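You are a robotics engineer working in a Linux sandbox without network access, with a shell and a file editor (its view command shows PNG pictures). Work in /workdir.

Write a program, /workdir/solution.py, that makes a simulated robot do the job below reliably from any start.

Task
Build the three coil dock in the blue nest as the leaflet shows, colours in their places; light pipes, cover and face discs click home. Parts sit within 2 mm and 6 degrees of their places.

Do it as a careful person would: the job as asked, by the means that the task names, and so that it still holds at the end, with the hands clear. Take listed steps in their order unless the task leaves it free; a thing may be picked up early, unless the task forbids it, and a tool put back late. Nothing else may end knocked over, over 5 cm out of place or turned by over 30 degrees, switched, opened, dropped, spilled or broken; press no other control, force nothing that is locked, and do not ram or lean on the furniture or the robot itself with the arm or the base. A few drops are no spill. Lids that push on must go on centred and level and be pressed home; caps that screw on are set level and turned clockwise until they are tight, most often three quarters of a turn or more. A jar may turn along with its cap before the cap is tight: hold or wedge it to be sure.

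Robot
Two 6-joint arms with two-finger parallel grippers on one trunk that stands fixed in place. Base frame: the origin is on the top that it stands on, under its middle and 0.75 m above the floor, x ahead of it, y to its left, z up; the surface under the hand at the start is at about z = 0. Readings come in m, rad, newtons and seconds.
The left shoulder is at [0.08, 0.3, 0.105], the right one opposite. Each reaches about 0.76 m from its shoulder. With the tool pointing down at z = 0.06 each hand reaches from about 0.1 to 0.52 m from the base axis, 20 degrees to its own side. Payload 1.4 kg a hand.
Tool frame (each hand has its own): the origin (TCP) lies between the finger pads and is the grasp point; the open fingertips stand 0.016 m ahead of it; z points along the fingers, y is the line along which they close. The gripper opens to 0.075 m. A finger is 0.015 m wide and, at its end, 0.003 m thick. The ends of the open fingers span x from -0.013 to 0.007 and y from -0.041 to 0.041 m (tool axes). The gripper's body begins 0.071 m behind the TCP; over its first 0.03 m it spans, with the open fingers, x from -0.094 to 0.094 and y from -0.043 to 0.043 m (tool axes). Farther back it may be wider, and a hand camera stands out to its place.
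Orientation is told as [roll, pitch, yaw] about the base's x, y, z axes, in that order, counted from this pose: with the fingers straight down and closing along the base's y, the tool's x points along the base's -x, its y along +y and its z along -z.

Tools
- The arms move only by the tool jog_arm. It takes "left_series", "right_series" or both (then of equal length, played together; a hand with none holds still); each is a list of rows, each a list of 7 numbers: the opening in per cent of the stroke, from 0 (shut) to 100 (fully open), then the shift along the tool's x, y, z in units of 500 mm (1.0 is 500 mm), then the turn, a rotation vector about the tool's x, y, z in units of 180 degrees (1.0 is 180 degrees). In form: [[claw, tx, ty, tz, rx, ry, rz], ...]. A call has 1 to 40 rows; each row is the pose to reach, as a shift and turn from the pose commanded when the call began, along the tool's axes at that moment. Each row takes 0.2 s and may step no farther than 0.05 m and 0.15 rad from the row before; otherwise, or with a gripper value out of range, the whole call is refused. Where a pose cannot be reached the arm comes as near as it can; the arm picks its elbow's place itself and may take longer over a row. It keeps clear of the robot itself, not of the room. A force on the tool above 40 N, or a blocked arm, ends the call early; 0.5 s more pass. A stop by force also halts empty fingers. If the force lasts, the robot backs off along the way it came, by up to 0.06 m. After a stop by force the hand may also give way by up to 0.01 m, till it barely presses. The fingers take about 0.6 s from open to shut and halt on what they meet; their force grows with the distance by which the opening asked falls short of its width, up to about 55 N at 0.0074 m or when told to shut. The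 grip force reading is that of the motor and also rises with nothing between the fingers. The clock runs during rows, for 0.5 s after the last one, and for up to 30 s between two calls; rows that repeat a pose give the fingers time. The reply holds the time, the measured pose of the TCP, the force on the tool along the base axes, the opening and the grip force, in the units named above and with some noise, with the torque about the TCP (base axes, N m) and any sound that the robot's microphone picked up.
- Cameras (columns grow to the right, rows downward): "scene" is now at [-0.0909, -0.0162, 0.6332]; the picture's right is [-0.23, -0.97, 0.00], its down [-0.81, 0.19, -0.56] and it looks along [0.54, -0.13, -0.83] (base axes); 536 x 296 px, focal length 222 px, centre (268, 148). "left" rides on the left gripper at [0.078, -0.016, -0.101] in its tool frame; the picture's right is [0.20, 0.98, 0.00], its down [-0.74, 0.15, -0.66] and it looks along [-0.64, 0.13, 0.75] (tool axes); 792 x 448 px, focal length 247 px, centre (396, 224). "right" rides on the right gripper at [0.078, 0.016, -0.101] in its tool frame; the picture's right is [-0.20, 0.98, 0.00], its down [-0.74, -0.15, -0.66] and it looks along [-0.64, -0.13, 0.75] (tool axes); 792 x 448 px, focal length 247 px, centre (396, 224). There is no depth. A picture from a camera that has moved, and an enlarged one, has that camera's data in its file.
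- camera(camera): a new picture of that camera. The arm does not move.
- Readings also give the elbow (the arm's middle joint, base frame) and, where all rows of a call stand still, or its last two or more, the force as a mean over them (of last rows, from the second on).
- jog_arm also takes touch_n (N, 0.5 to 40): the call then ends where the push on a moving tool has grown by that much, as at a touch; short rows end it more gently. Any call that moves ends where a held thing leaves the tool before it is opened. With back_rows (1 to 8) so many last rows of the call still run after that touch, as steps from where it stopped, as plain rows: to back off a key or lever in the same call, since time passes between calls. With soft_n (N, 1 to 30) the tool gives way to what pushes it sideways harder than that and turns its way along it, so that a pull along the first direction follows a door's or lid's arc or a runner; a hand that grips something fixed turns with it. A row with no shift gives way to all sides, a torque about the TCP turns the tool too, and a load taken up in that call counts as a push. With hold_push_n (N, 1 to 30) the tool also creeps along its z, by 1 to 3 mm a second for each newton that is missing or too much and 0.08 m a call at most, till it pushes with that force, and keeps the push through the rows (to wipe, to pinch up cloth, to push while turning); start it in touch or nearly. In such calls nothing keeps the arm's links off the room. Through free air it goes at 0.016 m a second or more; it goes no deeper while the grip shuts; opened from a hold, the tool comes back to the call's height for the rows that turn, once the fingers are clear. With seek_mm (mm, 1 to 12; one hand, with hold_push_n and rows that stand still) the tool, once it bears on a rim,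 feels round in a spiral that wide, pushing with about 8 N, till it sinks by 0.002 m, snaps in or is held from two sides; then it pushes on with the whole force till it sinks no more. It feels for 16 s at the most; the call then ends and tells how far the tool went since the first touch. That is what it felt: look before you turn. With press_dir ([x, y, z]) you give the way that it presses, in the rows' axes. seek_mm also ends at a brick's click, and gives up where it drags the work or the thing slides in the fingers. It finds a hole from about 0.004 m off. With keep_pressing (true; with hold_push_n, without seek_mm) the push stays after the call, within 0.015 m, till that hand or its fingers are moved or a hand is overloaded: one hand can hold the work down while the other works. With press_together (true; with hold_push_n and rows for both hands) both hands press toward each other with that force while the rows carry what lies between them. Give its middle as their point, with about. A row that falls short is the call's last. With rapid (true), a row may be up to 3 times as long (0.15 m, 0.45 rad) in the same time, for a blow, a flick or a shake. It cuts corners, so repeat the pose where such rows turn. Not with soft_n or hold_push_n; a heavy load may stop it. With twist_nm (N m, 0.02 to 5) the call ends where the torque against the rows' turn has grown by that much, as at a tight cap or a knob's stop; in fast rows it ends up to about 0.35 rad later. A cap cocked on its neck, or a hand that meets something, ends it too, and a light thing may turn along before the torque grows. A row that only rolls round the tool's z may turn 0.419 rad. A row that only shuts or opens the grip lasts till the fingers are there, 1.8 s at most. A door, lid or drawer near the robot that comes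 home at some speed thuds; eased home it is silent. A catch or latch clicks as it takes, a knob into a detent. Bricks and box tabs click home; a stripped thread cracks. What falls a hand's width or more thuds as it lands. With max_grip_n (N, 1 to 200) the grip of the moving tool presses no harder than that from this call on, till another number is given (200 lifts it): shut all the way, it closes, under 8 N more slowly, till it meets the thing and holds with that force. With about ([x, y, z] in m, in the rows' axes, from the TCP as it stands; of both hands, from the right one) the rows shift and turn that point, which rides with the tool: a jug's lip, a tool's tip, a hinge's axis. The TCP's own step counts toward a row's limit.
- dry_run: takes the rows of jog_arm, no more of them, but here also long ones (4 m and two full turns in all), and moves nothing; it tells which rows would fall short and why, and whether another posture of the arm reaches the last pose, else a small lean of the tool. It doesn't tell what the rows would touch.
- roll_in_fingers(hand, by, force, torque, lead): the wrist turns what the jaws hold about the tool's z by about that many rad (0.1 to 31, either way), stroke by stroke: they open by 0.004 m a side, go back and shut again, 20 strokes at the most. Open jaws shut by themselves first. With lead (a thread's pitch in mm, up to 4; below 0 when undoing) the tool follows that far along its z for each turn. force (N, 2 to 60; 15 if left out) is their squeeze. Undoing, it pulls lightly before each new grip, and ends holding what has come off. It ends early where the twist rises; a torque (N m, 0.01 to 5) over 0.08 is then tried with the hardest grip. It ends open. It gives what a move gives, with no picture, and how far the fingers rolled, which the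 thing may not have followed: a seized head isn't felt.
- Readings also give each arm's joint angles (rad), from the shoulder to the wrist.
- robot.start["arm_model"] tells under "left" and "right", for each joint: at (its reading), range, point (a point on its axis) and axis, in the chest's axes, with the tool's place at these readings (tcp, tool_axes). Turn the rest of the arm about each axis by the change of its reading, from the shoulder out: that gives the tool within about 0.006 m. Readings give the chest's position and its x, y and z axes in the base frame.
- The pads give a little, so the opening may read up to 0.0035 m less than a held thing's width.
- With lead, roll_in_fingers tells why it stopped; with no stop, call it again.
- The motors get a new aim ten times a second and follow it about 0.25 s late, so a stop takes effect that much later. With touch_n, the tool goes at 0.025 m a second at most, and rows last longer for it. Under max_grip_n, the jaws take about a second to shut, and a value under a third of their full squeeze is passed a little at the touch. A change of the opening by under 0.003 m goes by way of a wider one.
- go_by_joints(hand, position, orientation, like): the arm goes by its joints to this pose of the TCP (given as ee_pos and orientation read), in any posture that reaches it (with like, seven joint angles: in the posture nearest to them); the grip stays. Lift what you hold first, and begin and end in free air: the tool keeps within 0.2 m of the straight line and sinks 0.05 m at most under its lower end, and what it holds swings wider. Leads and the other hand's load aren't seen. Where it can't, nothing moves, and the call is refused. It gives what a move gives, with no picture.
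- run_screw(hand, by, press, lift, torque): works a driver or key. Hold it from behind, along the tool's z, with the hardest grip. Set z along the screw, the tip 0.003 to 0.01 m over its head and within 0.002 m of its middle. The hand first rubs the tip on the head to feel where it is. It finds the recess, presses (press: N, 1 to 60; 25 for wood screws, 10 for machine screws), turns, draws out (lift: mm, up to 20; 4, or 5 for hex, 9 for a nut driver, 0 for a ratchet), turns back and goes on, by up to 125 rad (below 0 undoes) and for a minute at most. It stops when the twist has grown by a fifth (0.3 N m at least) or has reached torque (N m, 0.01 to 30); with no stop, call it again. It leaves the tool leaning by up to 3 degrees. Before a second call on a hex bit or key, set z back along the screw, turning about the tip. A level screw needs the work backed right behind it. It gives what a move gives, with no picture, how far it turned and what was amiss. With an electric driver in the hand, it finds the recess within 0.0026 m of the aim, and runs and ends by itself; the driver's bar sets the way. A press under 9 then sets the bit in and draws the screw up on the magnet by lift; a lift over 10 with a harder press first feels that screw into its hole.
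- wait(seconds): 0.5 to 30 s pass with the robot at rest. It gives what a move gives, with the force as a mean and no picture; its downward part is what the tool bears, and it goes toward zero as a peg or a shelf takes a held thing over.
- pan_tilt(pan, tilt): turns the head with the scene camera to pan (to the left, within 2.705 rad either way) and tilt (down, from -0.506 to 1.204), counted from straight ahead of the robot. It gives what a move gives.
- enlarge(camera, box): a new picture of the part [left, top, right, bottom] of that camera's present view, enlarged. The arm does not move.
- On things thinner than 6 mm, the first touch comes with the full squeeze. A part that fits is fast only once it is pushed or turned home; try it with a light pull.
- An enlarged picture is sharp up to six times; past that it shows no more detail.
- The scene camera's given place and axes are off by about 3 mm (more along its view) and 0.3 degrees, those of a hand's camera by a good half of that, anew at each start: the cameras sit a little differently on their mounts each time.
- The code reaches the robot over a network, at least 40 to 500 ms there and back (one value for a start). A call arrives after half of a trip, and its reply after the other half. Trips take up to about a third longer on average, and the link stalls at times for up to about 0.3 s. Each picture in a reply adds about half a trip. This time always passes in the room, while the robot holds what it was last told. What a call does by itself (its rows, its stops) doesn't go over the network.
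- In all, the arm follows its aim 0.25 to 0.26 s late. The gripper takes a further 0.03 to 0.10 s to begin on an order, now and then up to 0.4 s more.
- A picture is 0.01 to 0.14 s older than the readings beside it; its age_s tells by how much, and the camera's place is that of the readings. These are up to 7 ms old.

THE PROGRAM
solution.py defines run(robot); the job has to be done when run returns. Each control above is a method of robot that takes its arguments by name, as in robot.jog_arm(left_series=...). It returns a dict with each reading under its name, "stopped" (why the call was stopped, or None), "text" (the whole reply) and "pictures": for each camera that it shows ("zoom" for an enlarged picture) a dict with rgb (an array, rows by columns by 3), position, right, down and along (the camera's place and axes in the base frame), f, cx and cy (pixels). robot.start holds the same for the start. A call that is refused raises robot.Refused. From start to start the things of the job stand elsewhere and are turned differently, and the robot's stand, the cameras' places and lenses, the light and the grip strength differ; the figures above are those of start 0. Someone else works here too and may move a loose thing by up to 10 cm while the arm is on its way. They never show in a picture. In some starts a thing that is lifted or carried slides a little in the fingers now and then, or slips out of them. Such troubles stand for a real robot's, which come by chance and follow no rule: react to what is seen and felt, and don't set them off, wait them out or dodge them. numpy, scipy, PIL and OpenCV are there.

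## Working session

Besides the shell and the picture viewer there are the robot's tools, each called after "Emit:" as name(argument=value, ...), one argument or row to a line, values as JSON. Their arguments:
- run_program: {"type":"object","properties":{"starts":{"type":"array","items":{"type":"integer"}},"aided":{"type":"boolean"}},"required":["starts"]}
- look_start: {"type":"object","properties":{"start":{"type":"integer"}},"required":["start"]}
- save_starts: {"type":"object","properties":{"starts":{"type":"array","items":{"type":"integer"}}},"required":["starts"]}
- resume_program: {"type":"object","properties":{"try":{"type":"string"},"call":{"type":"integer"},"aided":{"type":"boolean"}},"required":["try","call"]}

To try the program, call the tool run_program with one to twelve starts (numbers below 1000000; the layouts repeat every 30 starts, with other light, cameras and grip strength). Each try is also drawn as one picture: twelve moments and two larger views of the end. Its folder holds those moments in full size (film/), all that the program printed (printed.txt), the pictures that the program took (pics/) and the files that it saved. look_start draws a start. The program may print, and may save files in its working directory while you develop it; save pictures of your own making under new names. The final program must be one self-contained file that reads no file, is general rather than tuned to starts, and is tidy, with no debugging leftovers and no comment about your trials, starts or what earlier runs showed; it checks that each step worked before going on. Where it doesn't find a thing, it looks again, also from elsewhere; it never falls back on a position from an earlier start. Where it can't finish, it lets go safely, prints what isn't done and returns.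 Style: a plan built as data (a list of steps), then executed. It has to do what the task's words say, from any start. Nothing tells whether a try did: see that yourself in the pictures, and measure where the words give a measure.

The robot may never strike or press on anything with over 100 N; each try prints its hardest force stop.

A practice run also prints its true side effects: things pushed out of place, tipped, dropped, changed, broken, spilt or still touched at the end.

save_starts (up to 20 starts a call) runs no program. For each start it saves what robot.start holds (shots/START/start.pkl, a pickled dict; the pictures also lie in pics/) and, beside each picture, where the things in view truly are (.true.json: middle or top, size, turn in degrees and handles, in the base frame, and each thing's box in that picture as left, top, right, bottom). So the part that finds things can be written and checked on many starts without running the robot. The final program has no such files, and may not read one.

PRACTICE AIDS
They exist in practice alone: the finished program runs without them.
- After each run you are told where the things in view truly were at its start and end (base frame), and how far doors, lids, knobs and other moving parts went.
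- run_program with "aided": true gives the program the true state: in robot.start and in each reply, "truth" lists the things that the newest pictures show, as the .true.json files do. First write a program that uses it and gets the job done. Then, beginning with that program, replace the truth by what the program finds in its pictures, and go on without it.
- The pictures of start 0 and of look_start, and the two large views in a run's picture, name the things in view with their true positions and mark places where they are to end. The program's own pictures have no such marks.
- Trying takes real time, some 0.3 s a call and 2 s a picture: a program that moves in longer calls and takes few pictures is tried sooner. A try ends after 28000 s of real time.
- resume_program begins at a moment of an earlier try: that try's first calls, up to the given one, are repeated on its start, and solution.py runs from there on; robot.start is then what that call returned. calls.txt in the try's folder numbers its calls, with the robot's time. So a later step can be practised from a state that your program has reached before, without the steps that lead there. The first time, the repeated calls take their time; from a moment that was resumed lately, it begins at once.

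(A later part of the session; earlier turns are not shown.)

Emit:
run_program(
  starts=[0],
  aided=true,
)

```text
start 0: the program ran to its end; ended at 2 s after 3 calls; force stops 0; side effects: none; picture: runs/004_start0/film.png
truly, at the start (base frame, m): dock floor middle [0.237, 0.04, 0.027], turned -170.0 degrees; green circuit board middle [0.335, 0.305, 0.018], turned -90.0 degrees; small fan middle [0.49, -0.266, 0.007], turned 81.0 degrees; finned heat sink middle [0.436, 0.02, 0.005], turned -46.0 degrees; ferrite disc middle [0.237, -0.255, 0.016], turned -90.0 degrees; blue rimmed coil middle [0.313, -0.33, 0.017], turned -90.0 degrees; finned heat sink middle [0.473, -0.457, 0.005], turned 108.0 degrees; ferrite disc middle [0.237, -0.33, 0.016], turned -90.0 degrees; yellow rimmed coil middle [0.313, -0.405, 0.017], turned -90.0 degrees; finned heat sink middle [0.405, -0.208, 0.005], turned 7.0 degrees; red rimmed coil middle [0.313, -0.255, 0.017], turned -90.0 degrees; light pipe middle [0.447, -0.066, 0.012], turned -143.0 degrees; white dock cover middle [0.444, 0.26, 0.017], turned -88.0 degrees; black face disc middle [0.27, -0.515, 0.005], turned -108.0 degrees; grey face disc middle [0.142, -0.109, 0.005], turned -3.0 degrees; pink face disc middle [0.171, -0.201, 0.005], turned 85.0 degrees
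truly, at the end (base frame, m): dock floor middle [0.237, 0.04, 0.027], turned -170.0 degrees; green circuit board middle [0.335, 0.305, 0.018], turned -90.0 degrees; small fan middle [0.49, -0.266, 0.007], turned 81.0 degrees; finned heat sink middle [0.436, 0.02, 0.005], turned -46.0 degrees; ferrite disc middle [0.237, -0.255, 0.016], turned -90.0 degrees; blue rimmed coil middle [0.313, -0.33, 0.017], turned -90.0 degrees; finned heat sink middle [0.473, -0.457, 0.005], turned 108.0 degrees; ferrite disc middle [0.237, -0.33, 0.016], turned -90.0 degrees; yellow rimmed coil middle [0.313, -0.405, 0.017], turned -90.0 degrees; finned heat sink middle [0.405, -0.208, 0.005], turned 7.0 degrees; red rimmed coil middle [0.313, -0.255, 0.017], turned -90.0 degrees; light pipe middle [0.447, -0.066, 0.012], turned -143.0 degrees; white dock cover middle [0.444, 0.26, 0.017], turned -88.0 degrees; black face disc middle [0.27, -0.515, 0.005], turned -108.0 degrees; pink face disc middle [0.171, -0.201, 0.005], turned 85.0 degrees; dock leaflet middle [0.619, -0.006, 0.133], turned -88.0 degrees
centre': [0.444, 0.26, 0.017], 'size': [0.27, 0.058, 0.033], 'yaw': -88.0, 'tilt': 0, 'foot_top_z': [0.0, 0.033]}, {'name': 'black face disc', 'centre': [0.27, -0.515, 0.005], 'size': [0.052, 0.052, 0.011], 'yaw': -108.0, 'tilt': 0, 'foot_top_z': [0.0, 0.011]}, {'name': 'grey face disc', 'centre': [0.142, -0.109, 0.005], 'size': [0.052, 0.052, 0.011], 'yaw': -3.0, 'tilt': 0, 'foot_top_z': [0.0, 0.011]}, {'name': 'pink face disc', 'centre': [0.171, -0.201, 0.005], 'size': [0.052, 0.052, 0.011], 'yaw': 85.0, 'tilt': 0, 'foot_top_z': [0.0, 0.011]}]}
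['Refused', '__class__', '__delattr__', '__dict__', '__dir__', '__doc__', '__eq__', '__firstlineno__', '__format__', '__ge__', '__getattr__', '__getattribute__', '__getstate__', '__gt__', '__hash__', '__init__', '__init_subclass__', '__le__', '__lt__', '__module__', '__ne__', '__new__', '__reduce__', '__reduce_ex__', '__repr__', '__setattr__', '__sizeof__', '__static_attributes__', '__str__', '__subclasshook__', '__weakref__', '_answer', '_n', 'start']
time_s: 1.4
left_ee_pos: [0.3985, 0.2973, 0.1322]
left_orientation: [-0.005, -0.005, 0.003]
left_ft_force: [0.9, 0.3, 0.4]
left_torque: [-0.02, 0.0, -0.01]
left_gripper_width: 0.075
left_finger_force: 0.1
left_joint angles: [0.005, 0.433, 0.0, 1.267, 1.436, 1.566, 0.009]
left_elbow: [0.1886, 0.2993, 0.3463]
right_ee_pos: [0.3986, -0.2972, 0.131]
right_orientation: [0.005, -0.005, -0.005]
right_ft_force: [0.6, 0.1, -0.2]
right_torque: [-0.02, -0.03, 0.01]
right_gripper_width: 0.0753
right_finger_force: 0.0
right_joint angles: [0.003, 0.433, 0.0, 1.272, 1.433, 1.566, 0.01]
right_elbow: [0.1886, -0.2964, 0.3442]
chest position: [0.0001, -0.0001, 0.1049]
chest axes: [[1.0, 0.0, 0.0], [0.0, 1.0, 0.0], [0.0, 0.0, 1.0]]
head pan, tilt: [-0.051, 0.602]
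dict_keys(['stopped', 'text', 'time_s', 'left_ee_pos', 'left_orientation', 'left_ft_force', 'left_torque', 'left_gripper_width', 'left_finger_force', 'left_joint angles', 'left_elbow', 'right_ee_pos', 'right_orientation', 'right_ft_force', 'right_torque', 'right_gripper_width', 'right_finger_force', 'right_joint angles', 'right_elbow', 'chest position', 'chest axes', 'head pan, tilt', 'truth', 'pictures']) dict_keys([])
taken
1.85 times; it has an f, cx and cy of its own
{'position': array([-0.0717, -0.0044,  0.6636]), 'right': array([-0.0498, -0.9988,  0.    ]), 'down': array([-0.5656,  0.0282, -0.8242]), 'along': array([ 0.8232, -0.0411, -0.5663]), 'f': 410.4, 'cx': 264.3, 'cy': 162.8, 'age_s': 0.034, 'rgb': (296, 536, 3)}
```

```bash
cd /workdir; ls -R runs/004_start0; cat runs/004_start0/calls.txt; python3 -c "
from PIL import Image
ims=[Image.open(f'shots/{i}/pics/000_scene.png').resize((804,444),Image.LANCZOS) for i in range(30)]
for k in range(0,30,9):
    W=Image.new('RGB',(804*3,444*3))
    for j,im in enumerate(ims[k:k+9]): W.paste(im,((j%3)*804,(j//3)*444))
    W.save(f'view/scenes{k}.png')
"
```

```text
runs/004_start0:
calls.txt
film
film.png
pics
printed.txt
solution.py

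runs/004_start0/film:
00_0s.png
01_0s.png
02_0s.png
03_1s.png
04_1s.png
05_1s.png
06_1s.png
07_1s.png
08_1s.png
09_2s.png
10_2s.png
11_2s.png

runs/004_start0/pics:
000_left.json
000_left.png
000_right.json
000_right.png
000_scene.json
000_scene.png
002_scene.json
002_scene.png
003_zoom.json
003_zoom.png
1 1.4 s pan_tilt
2 1.5 s camera
3 1.7 s enlarge
```

View /workdir/runs/004_start0/film.png

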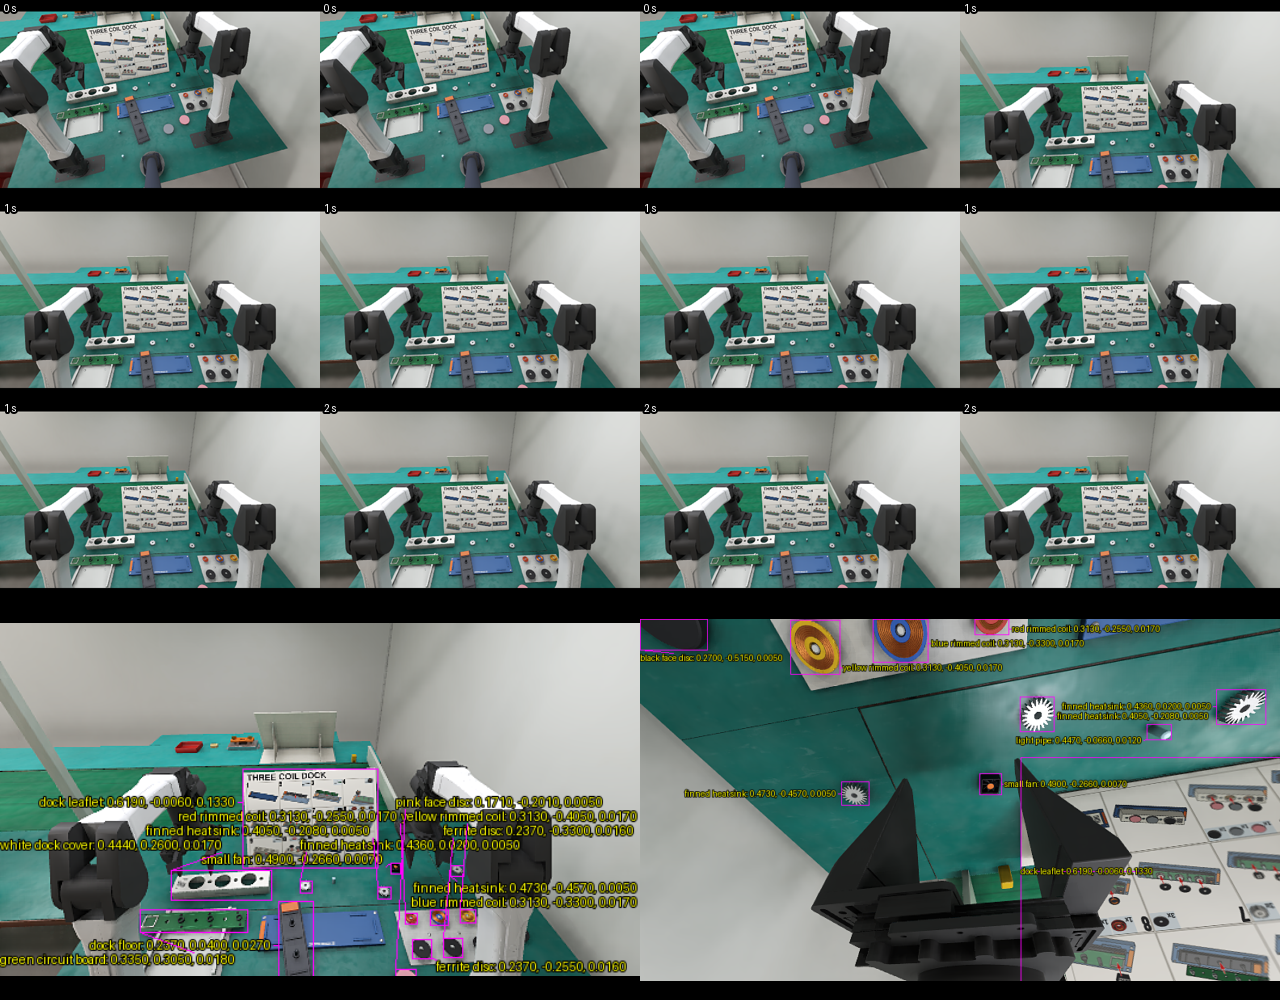

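View /workdir/view/scenes0.png

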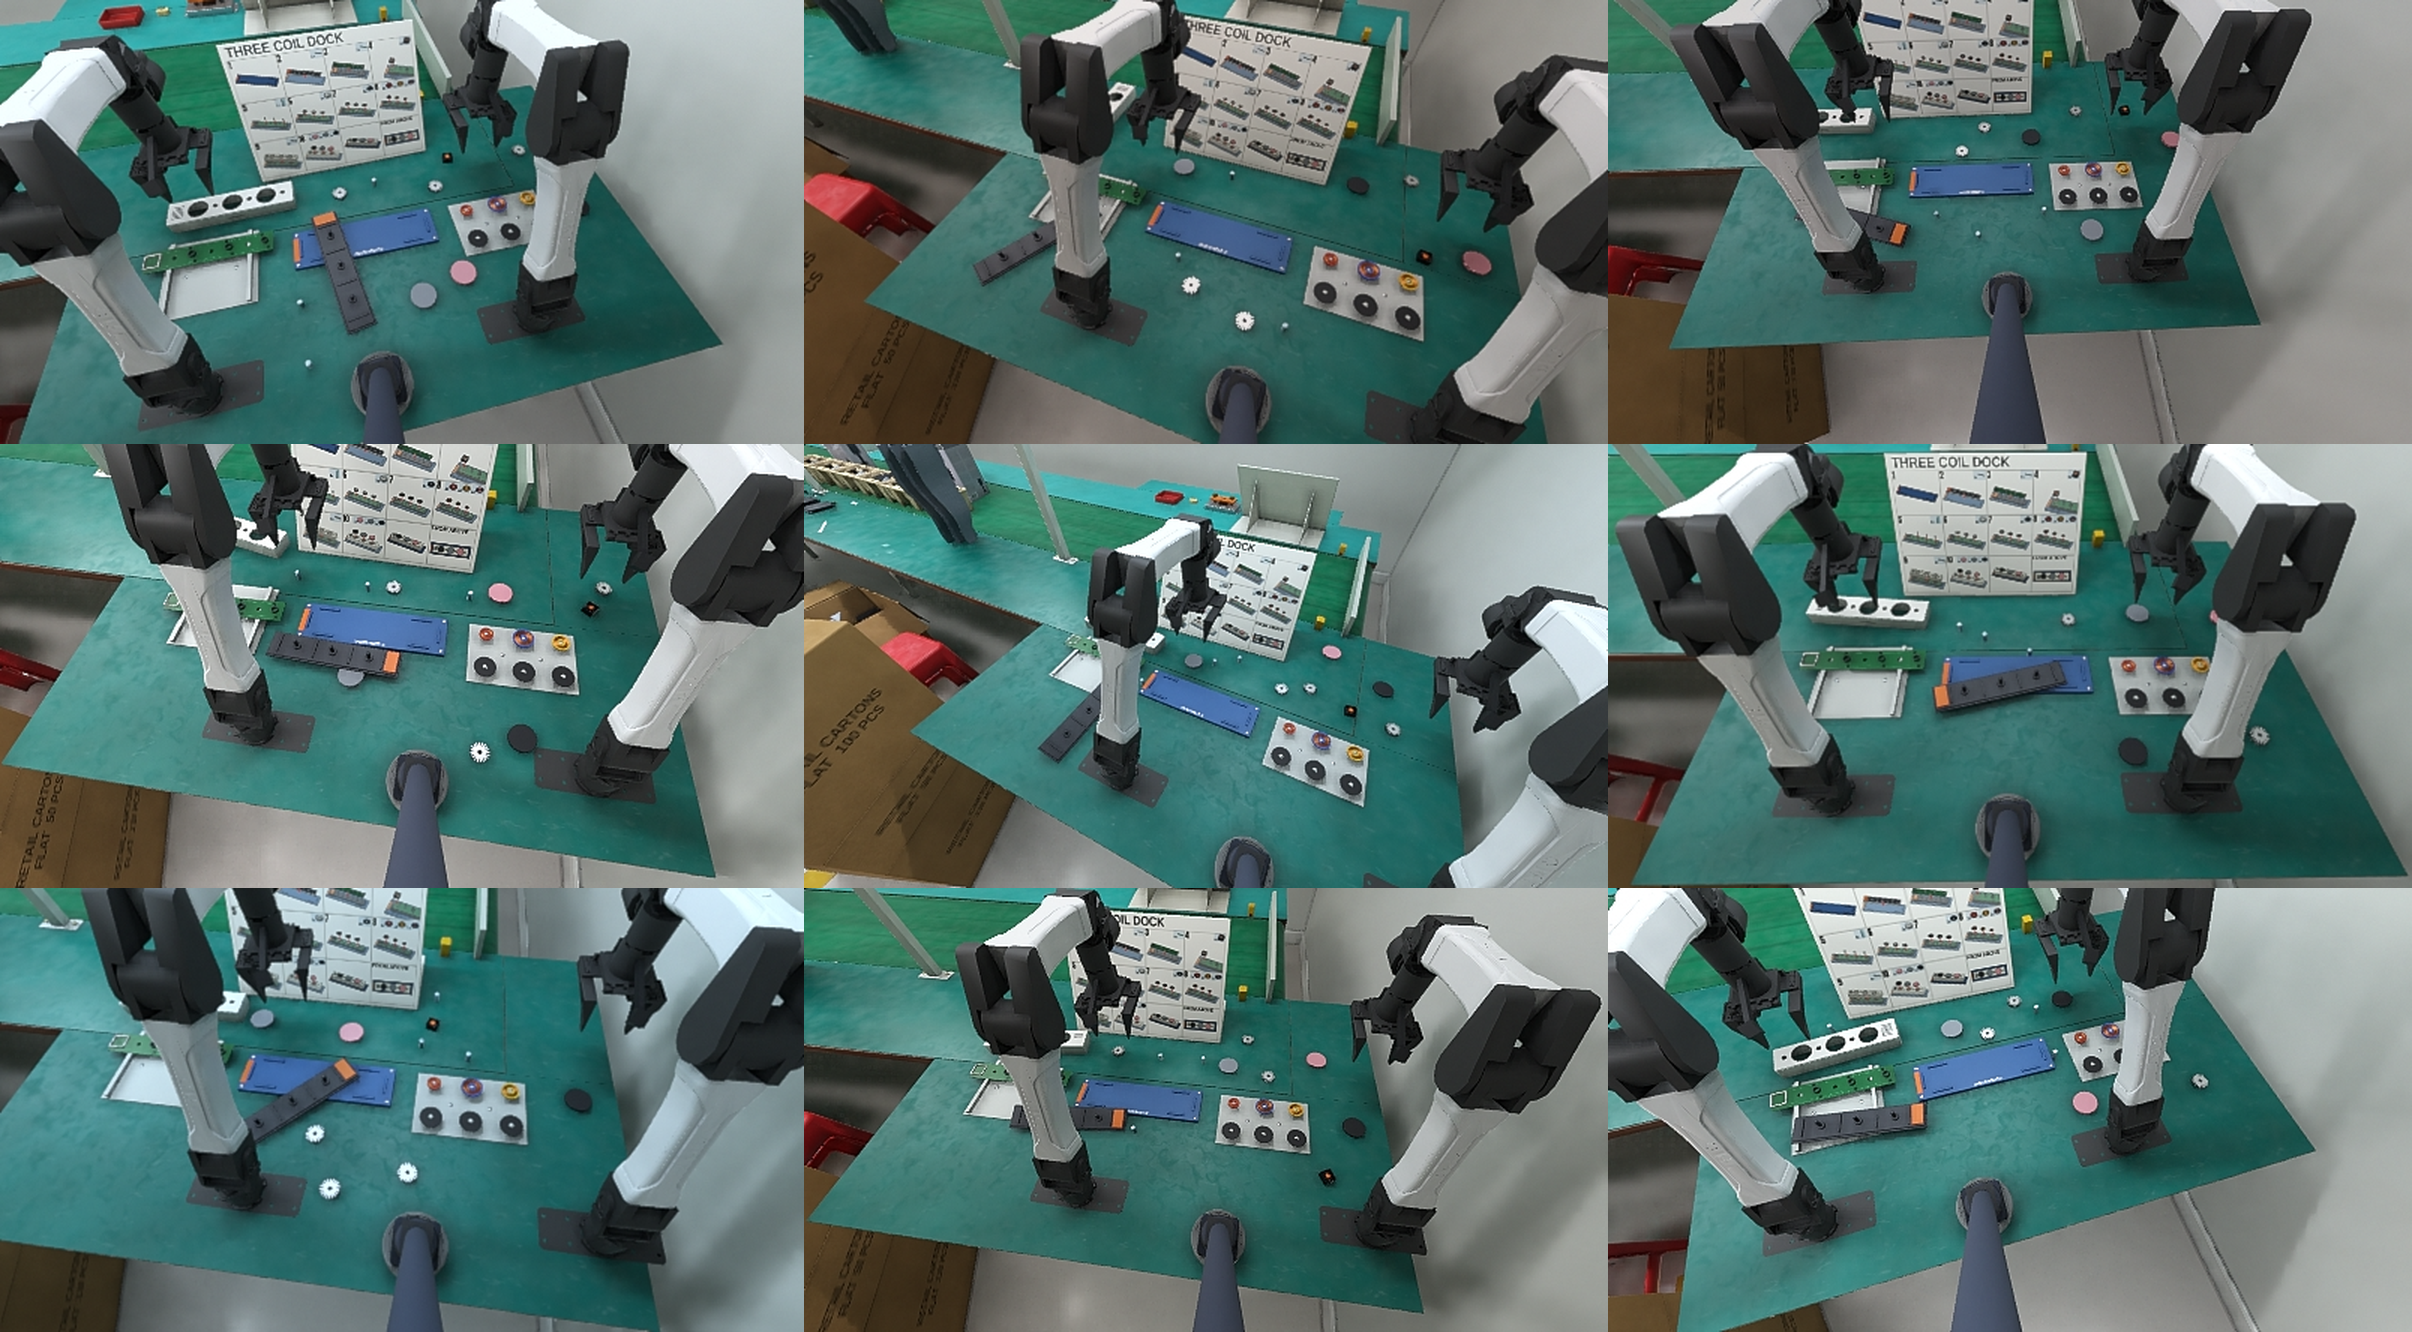

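View /workdir/view/scenes9.png

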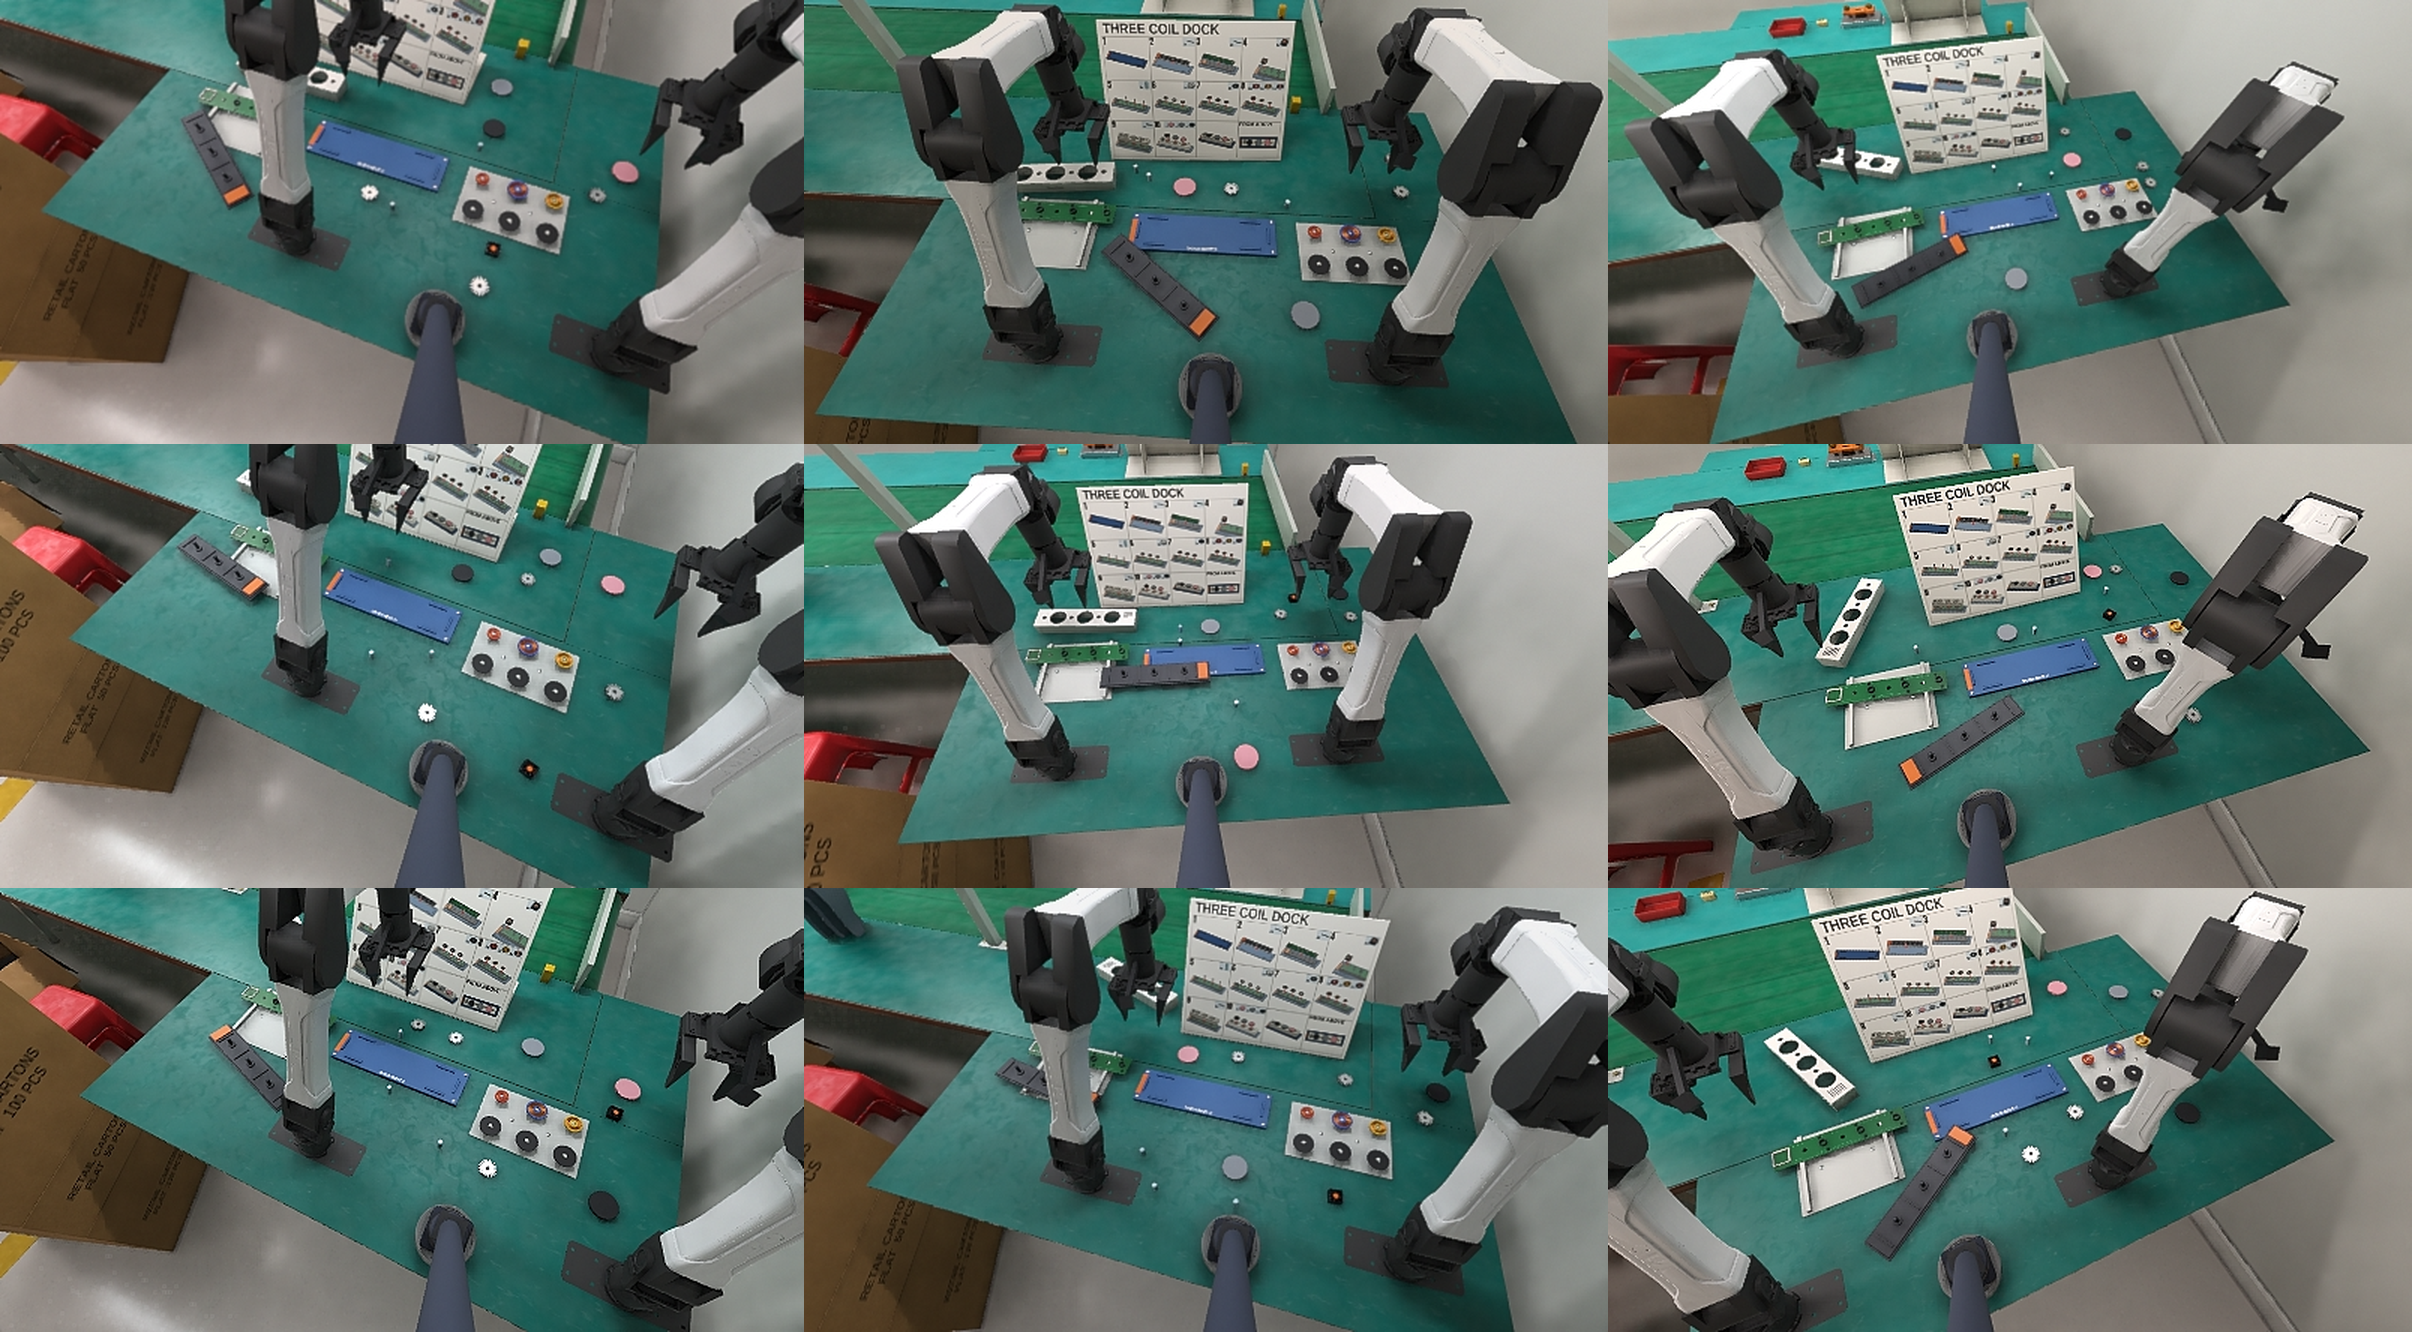

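View /workdir/view/scenes18.png

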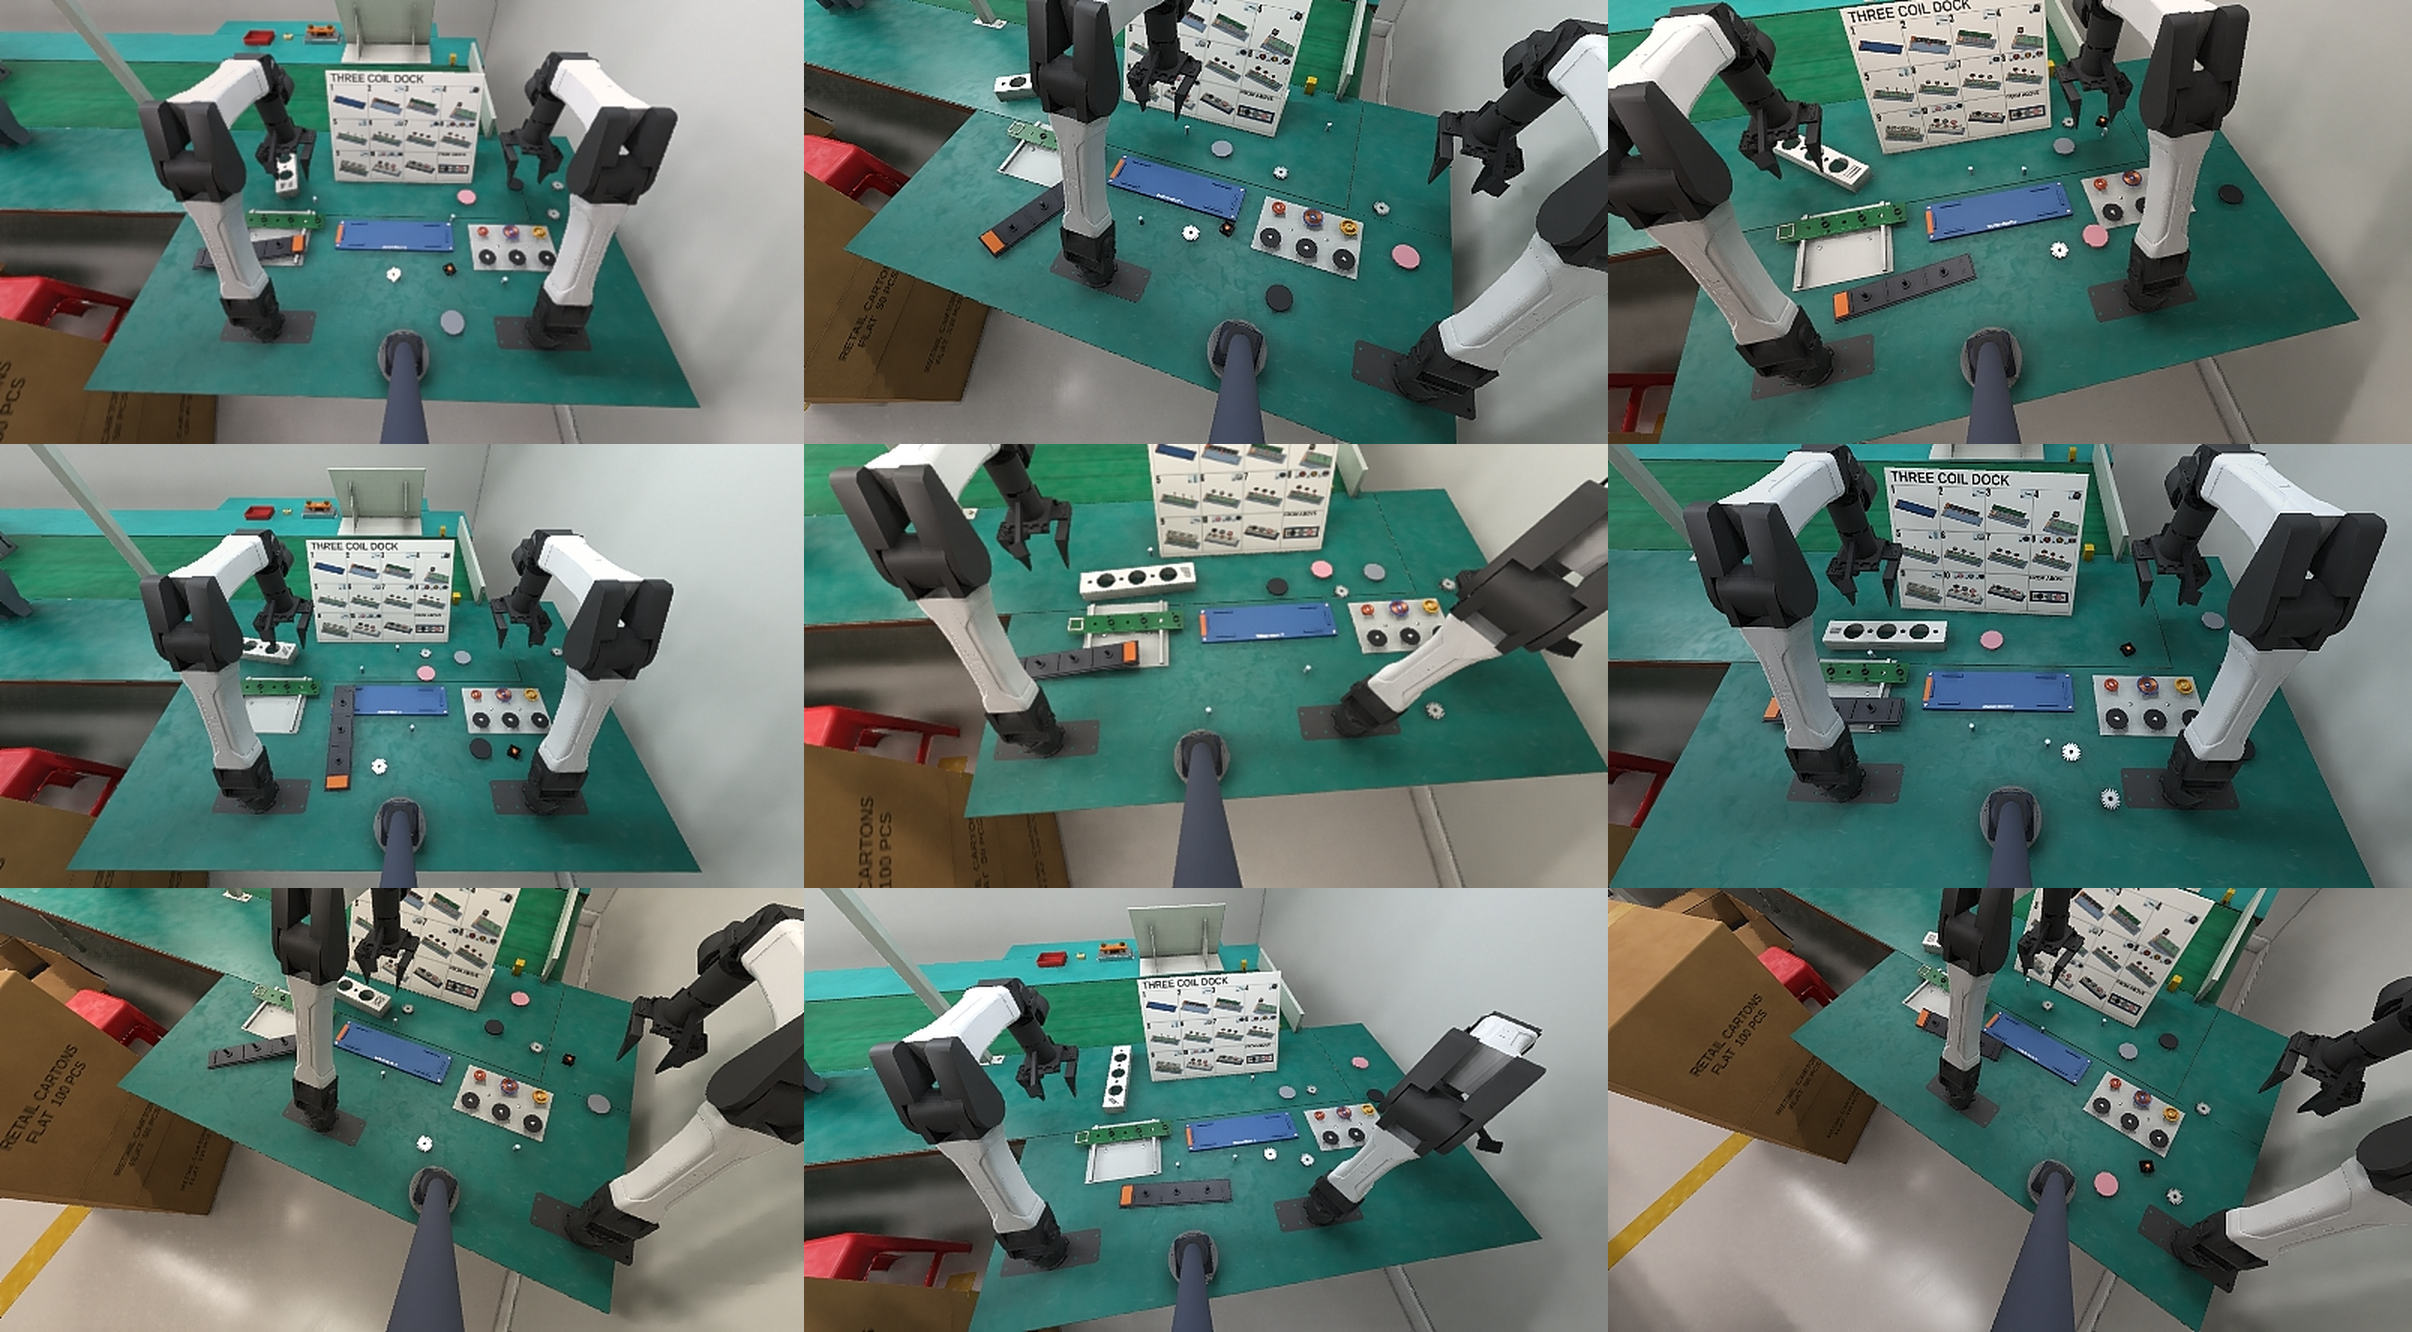

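```bash
cd /workdir; cat > solution.py <<'E'
import numpy as np
def run(robot):
    r=robot.pan_tilt(pan=-0.0,tilt=0.65)
    r=robot.camera(camera='scene')
    p=r['pictures']['scene']
    print([t for t in r['truth']['things'] if 'leaf' in t['name']] if isinstance(r['truth'],dict) else [t for t in r['truth'] if 'leaf' in t['name']])
    T=r['truth']['things'] if isinstance(r['truth'],dict) else r['truth']
    c=[t for t in T if 'leaf' in t['name']][0]['centre']
    def proj(P):
        d=np.array(P)-p['position']; z=d@p['along']
        return p['cx']+p['f']*(d@p['right'])/z, p['cy']+p['f']*(d@p['down'])/z
    u,v=proj(c)
    for dv in (-20,20):
      for du in (-34,34):
        r=robot.enlarge(camera='scene',box=[int(u+du-40),int(v+dv-22),int(u+du+40),int(v+dv+22)])
        print(r['text'])
E
```

```text
(no output)
```

Emit:
run_program(
  starts=[10],
  aided=true,
)

```text
start 10: the program crashed; ended at 1 s after 2 calls; force stops 0; side effects: none; picture: runs/005_start10/film.png
truly, at the start (base frame, m): dock floor middle [0.181, 0.112, 0.022], turned 52.0 degrees; green circuit board middle [0.335, 0.355, 0.018], turned -90.0 degrees; ferrite disc middle [0.237, -0.205, 0.016], turned -90.0 degrees; blue rimmed coil middle [0.313, -0.28, 0.017], turned -90.0 degrees; finned heat sink middle [0.441, -0.422, 0.005], turned -17.0 degrees; ferrite disc middle [0.237, -0.28, 0.016], turned -90.0 degrees; yellow rimmed coil middle [0.313, -0.355, 0.017], turned -90.0 degrees; finned heat sink middle [0.427, -0.028, 0.005], turned -166.0 degrees; ferrite disc middle [0.237, -0.355, 0.016], turned -90.0 degrees; red rimmed coil middle [0.313, -0.205, 0.017], turned -90.0 degrees; light pipe middle [0.472, 0.202, 0.012], turned 93.0 degrees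; light pipe middle [0.386, -0.154, 0.012], turned -107.0 degrees; light pipe middle [0.449, 0.166, 0.012], turned -178.0 degrees; white dock cover middle [0.43, 0.381, 0.017], turned -85.0 degrees; black face disc middle [0.351, -0.5, 0.005], turned 2.0 degrees; grey face disc middle [0.135, -0.169, 0.005], turned 137.0 degrees
truly, at the end (base frame, m): dock floor middle [0.181, 0.112, 0.022], turned 52.0 degrees; green circuit board middle [0.335, 0.355, 0.018], turned -90.0 degrees; ferrite disc middle [0.237, -0.205, 0.016], turned -90.0 degrees; blue rimmed coil middle [0.313, -0.28, 0.017], turned -90.0 degrees; finned heat sink middle [0.441, -0.422, 0.005], turned -17.0 degrees; ferrite disc middle [0.237, -0.28, 0.016], turned -90.0 degrees; yellow rimmed coil middle [0.313, -0.355, 0.017], turned -90.0 degrees; finned heat sink middle [0.427, -0.028, 0.005], turned -166.0 degrees; ferrite disc middle [0.237, -0.355, 0.016], turned -90.0 degrees; red rimmed coil middle [0.313, -0.205, 0.017], turned -90.0 degrees; light pipe middle [0.472, 0.202, 0.012], turned 93.0 degrees; light pipe middle [0.386, -0.154, 0.012], turned -107.0 degrees; light pipe middle [0.449, 0.166, 0.012], turned -178.0 degrees; white dock cover middle [0.43, 0.381, 0.017], turned -85.0 degrees; black face disc middle [0.351, -0.5, 0.005], turned 2.0 degrees; pink face disc middle [0.426, 0.08, 0.005], turned 9.0 degrees
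[]
Traceback (most recent call last):
  File "solution.py", line 8, in run
    c=[t for t in T if 'leaf' in t['name']][0]['centre']
      ~~~~~~~~~~~~~~~~~~~~~~~~~~~~~~~~~~~~~^^^
IndexError: list index out of range
```

```bash
cd /workdir; cat > solution.py <<'E'
import numpy as np
def run(robot):
    r=robot.pan_tilt(pan=-0.0,tilt=0.65)
    r=robot.camera(camera='scene')
    p=r['pictures']['scene']
    c=[0.62,0.055,0.125]
    def proj(P):
        d=np.array(P)-p['position']; z=d@p['along']
        return p['cx']+p['f']*(d@p['right'])/z, p['cy']+p['f']*(d@p['down'])/z
    u,v=proj(c)
    for dv in (-20,20):
      for du in (-34,34):
        r=robot.enlarge(camera='scene',box=[int(u+du-40),int(v+dv-22),int(u+du+40),int(v+dv+22)])
        print(r['text'])
E
```

```text
(no output)
```

Emit:
run_program(
  starts=[10],
)

```text
start 10: the program ran to its end; ended at 2 s after 6 calls; force stops 0; side effects: none; picture: runs/006_start10/film.png
truly, at the start (base frame, m): dock floor middle [0.181, 0.112, 0.022], turned 52.0 degrees; green circuit board middle [0.335, 0.355, 0.018], turned -90.0 degrees; ferrite disc middle [0.237, -0.205, 0.016], turned -90.0 degrees; blue rimmed coil middle [0.313, -0.28, 0.017], turned -90.0 degrees; finned heat sink middle [0.441, -0.422, 0.005], turned -17.0 degrees; ferrite disc middle [0.237, -0.28, 0.016], turned -90.0 degrees; yellow rimmed coil middle [0.313, -0.355, 0.017], turned -90.0 degrees; finned heat sink middle [0.427, -0.028, 0.005], turned -166.0 degrees; ferrite disc middle [0.237, -0.355, 0.016], turned -90.0 degrees; red rimmed coil middle [0.313, -0.205, 0.017], turned -90.0 degrees; light pipe middle [0.472, 0.202, 0.012], turned 93.0 degrees; light pipe middle [0.386, -0.154, 0.012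], turned -107.0 degrees; light pipe middle [0.449, 0.166, 0.012], turned -178.0 degrees; white dock cover middle [0.43, 0.381, 0.017], turned -85.0 degrees; black face disc middle [0.351, -0.5, 0.005], turned 2.0 degrees; grey face disc middle [0.135, -0.169, 0.005], turned 137.0 degrees
truly, at the end (base frame, m): dock floor middle [0.181, 0.112, 0.022], turned 52.0 degrees; green circuit board middle [0.335, 0.355, 0.018], turned -90.0 degrees; ferrite disc middle [0.237, -0.205, 0.016], turned -90.0 degrees; blue rimmed coil middle [0.313, -0.28, 0.017], turned -90.0 degrees; finned heat sink middle [0.441, -0.422, 0.005], turned -17.0 degrees; ferrite disc middle [0.237, -0.28, 0.016], turned -90.0 degrees; yellow rimmed coil middle [0.313, -0.355, 0.017], turned -90.0 degrees; finned heat sink middle [0.427, -0.028, 0.005], turned -166.0 degrees; ferrite disc middle [0.237, -0.355, 0.016], turned -90.0 degrees; red rimmed coil middle [0.313, -0.205, 0.017], turned -90.0 degrees; light pipe middle [0.472, 0.202, 0.012], turned 93.0 degrees; light pipe middle [0.386, -0.154, 0.012], turned -107.0 degrees; light pipe middle [0.449, 0.166, 0.012], turned -178.0 degrees; white dock cover middle [0.43, 0.381, 0.017], turned -85.0 degrees; black face disc middle [0.351, -0.5, 0.005], turned 2.0 degrees; pink face disc middle [0.426, 0.08, 0.005], turned 9.0 degrees
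6.70 times; it has an f, cx and cy of its own
6.70 times; it has an f, cx and cy of its own
6.70 times; it has an f, cx and cy of its own
6.70 times; it has an f, cx and cy of its own
```

```bash
cd /workdir; d=$(ls -d runs/* | tail -1); python3 -c "
from PIL import Image
import glob
f=sorted(glob.glob('$d/pics/*zoom.png'))
ims=[Image.open(x) for x in f]; print([i.size for i in ims])
w,h=ims[0].size
W=Image.new('RGB',(2*w,2*h))
for j,im in enumerate(ims): W.paste(im,((j%2)*w,(j//2)*h))
W.resize((int(3*w),int(3*h)),Image.LANCZOS).save('view/a.png')
"
```

```text
[(536, 296), (536, 296), (536, 296), (536, 296)]
```

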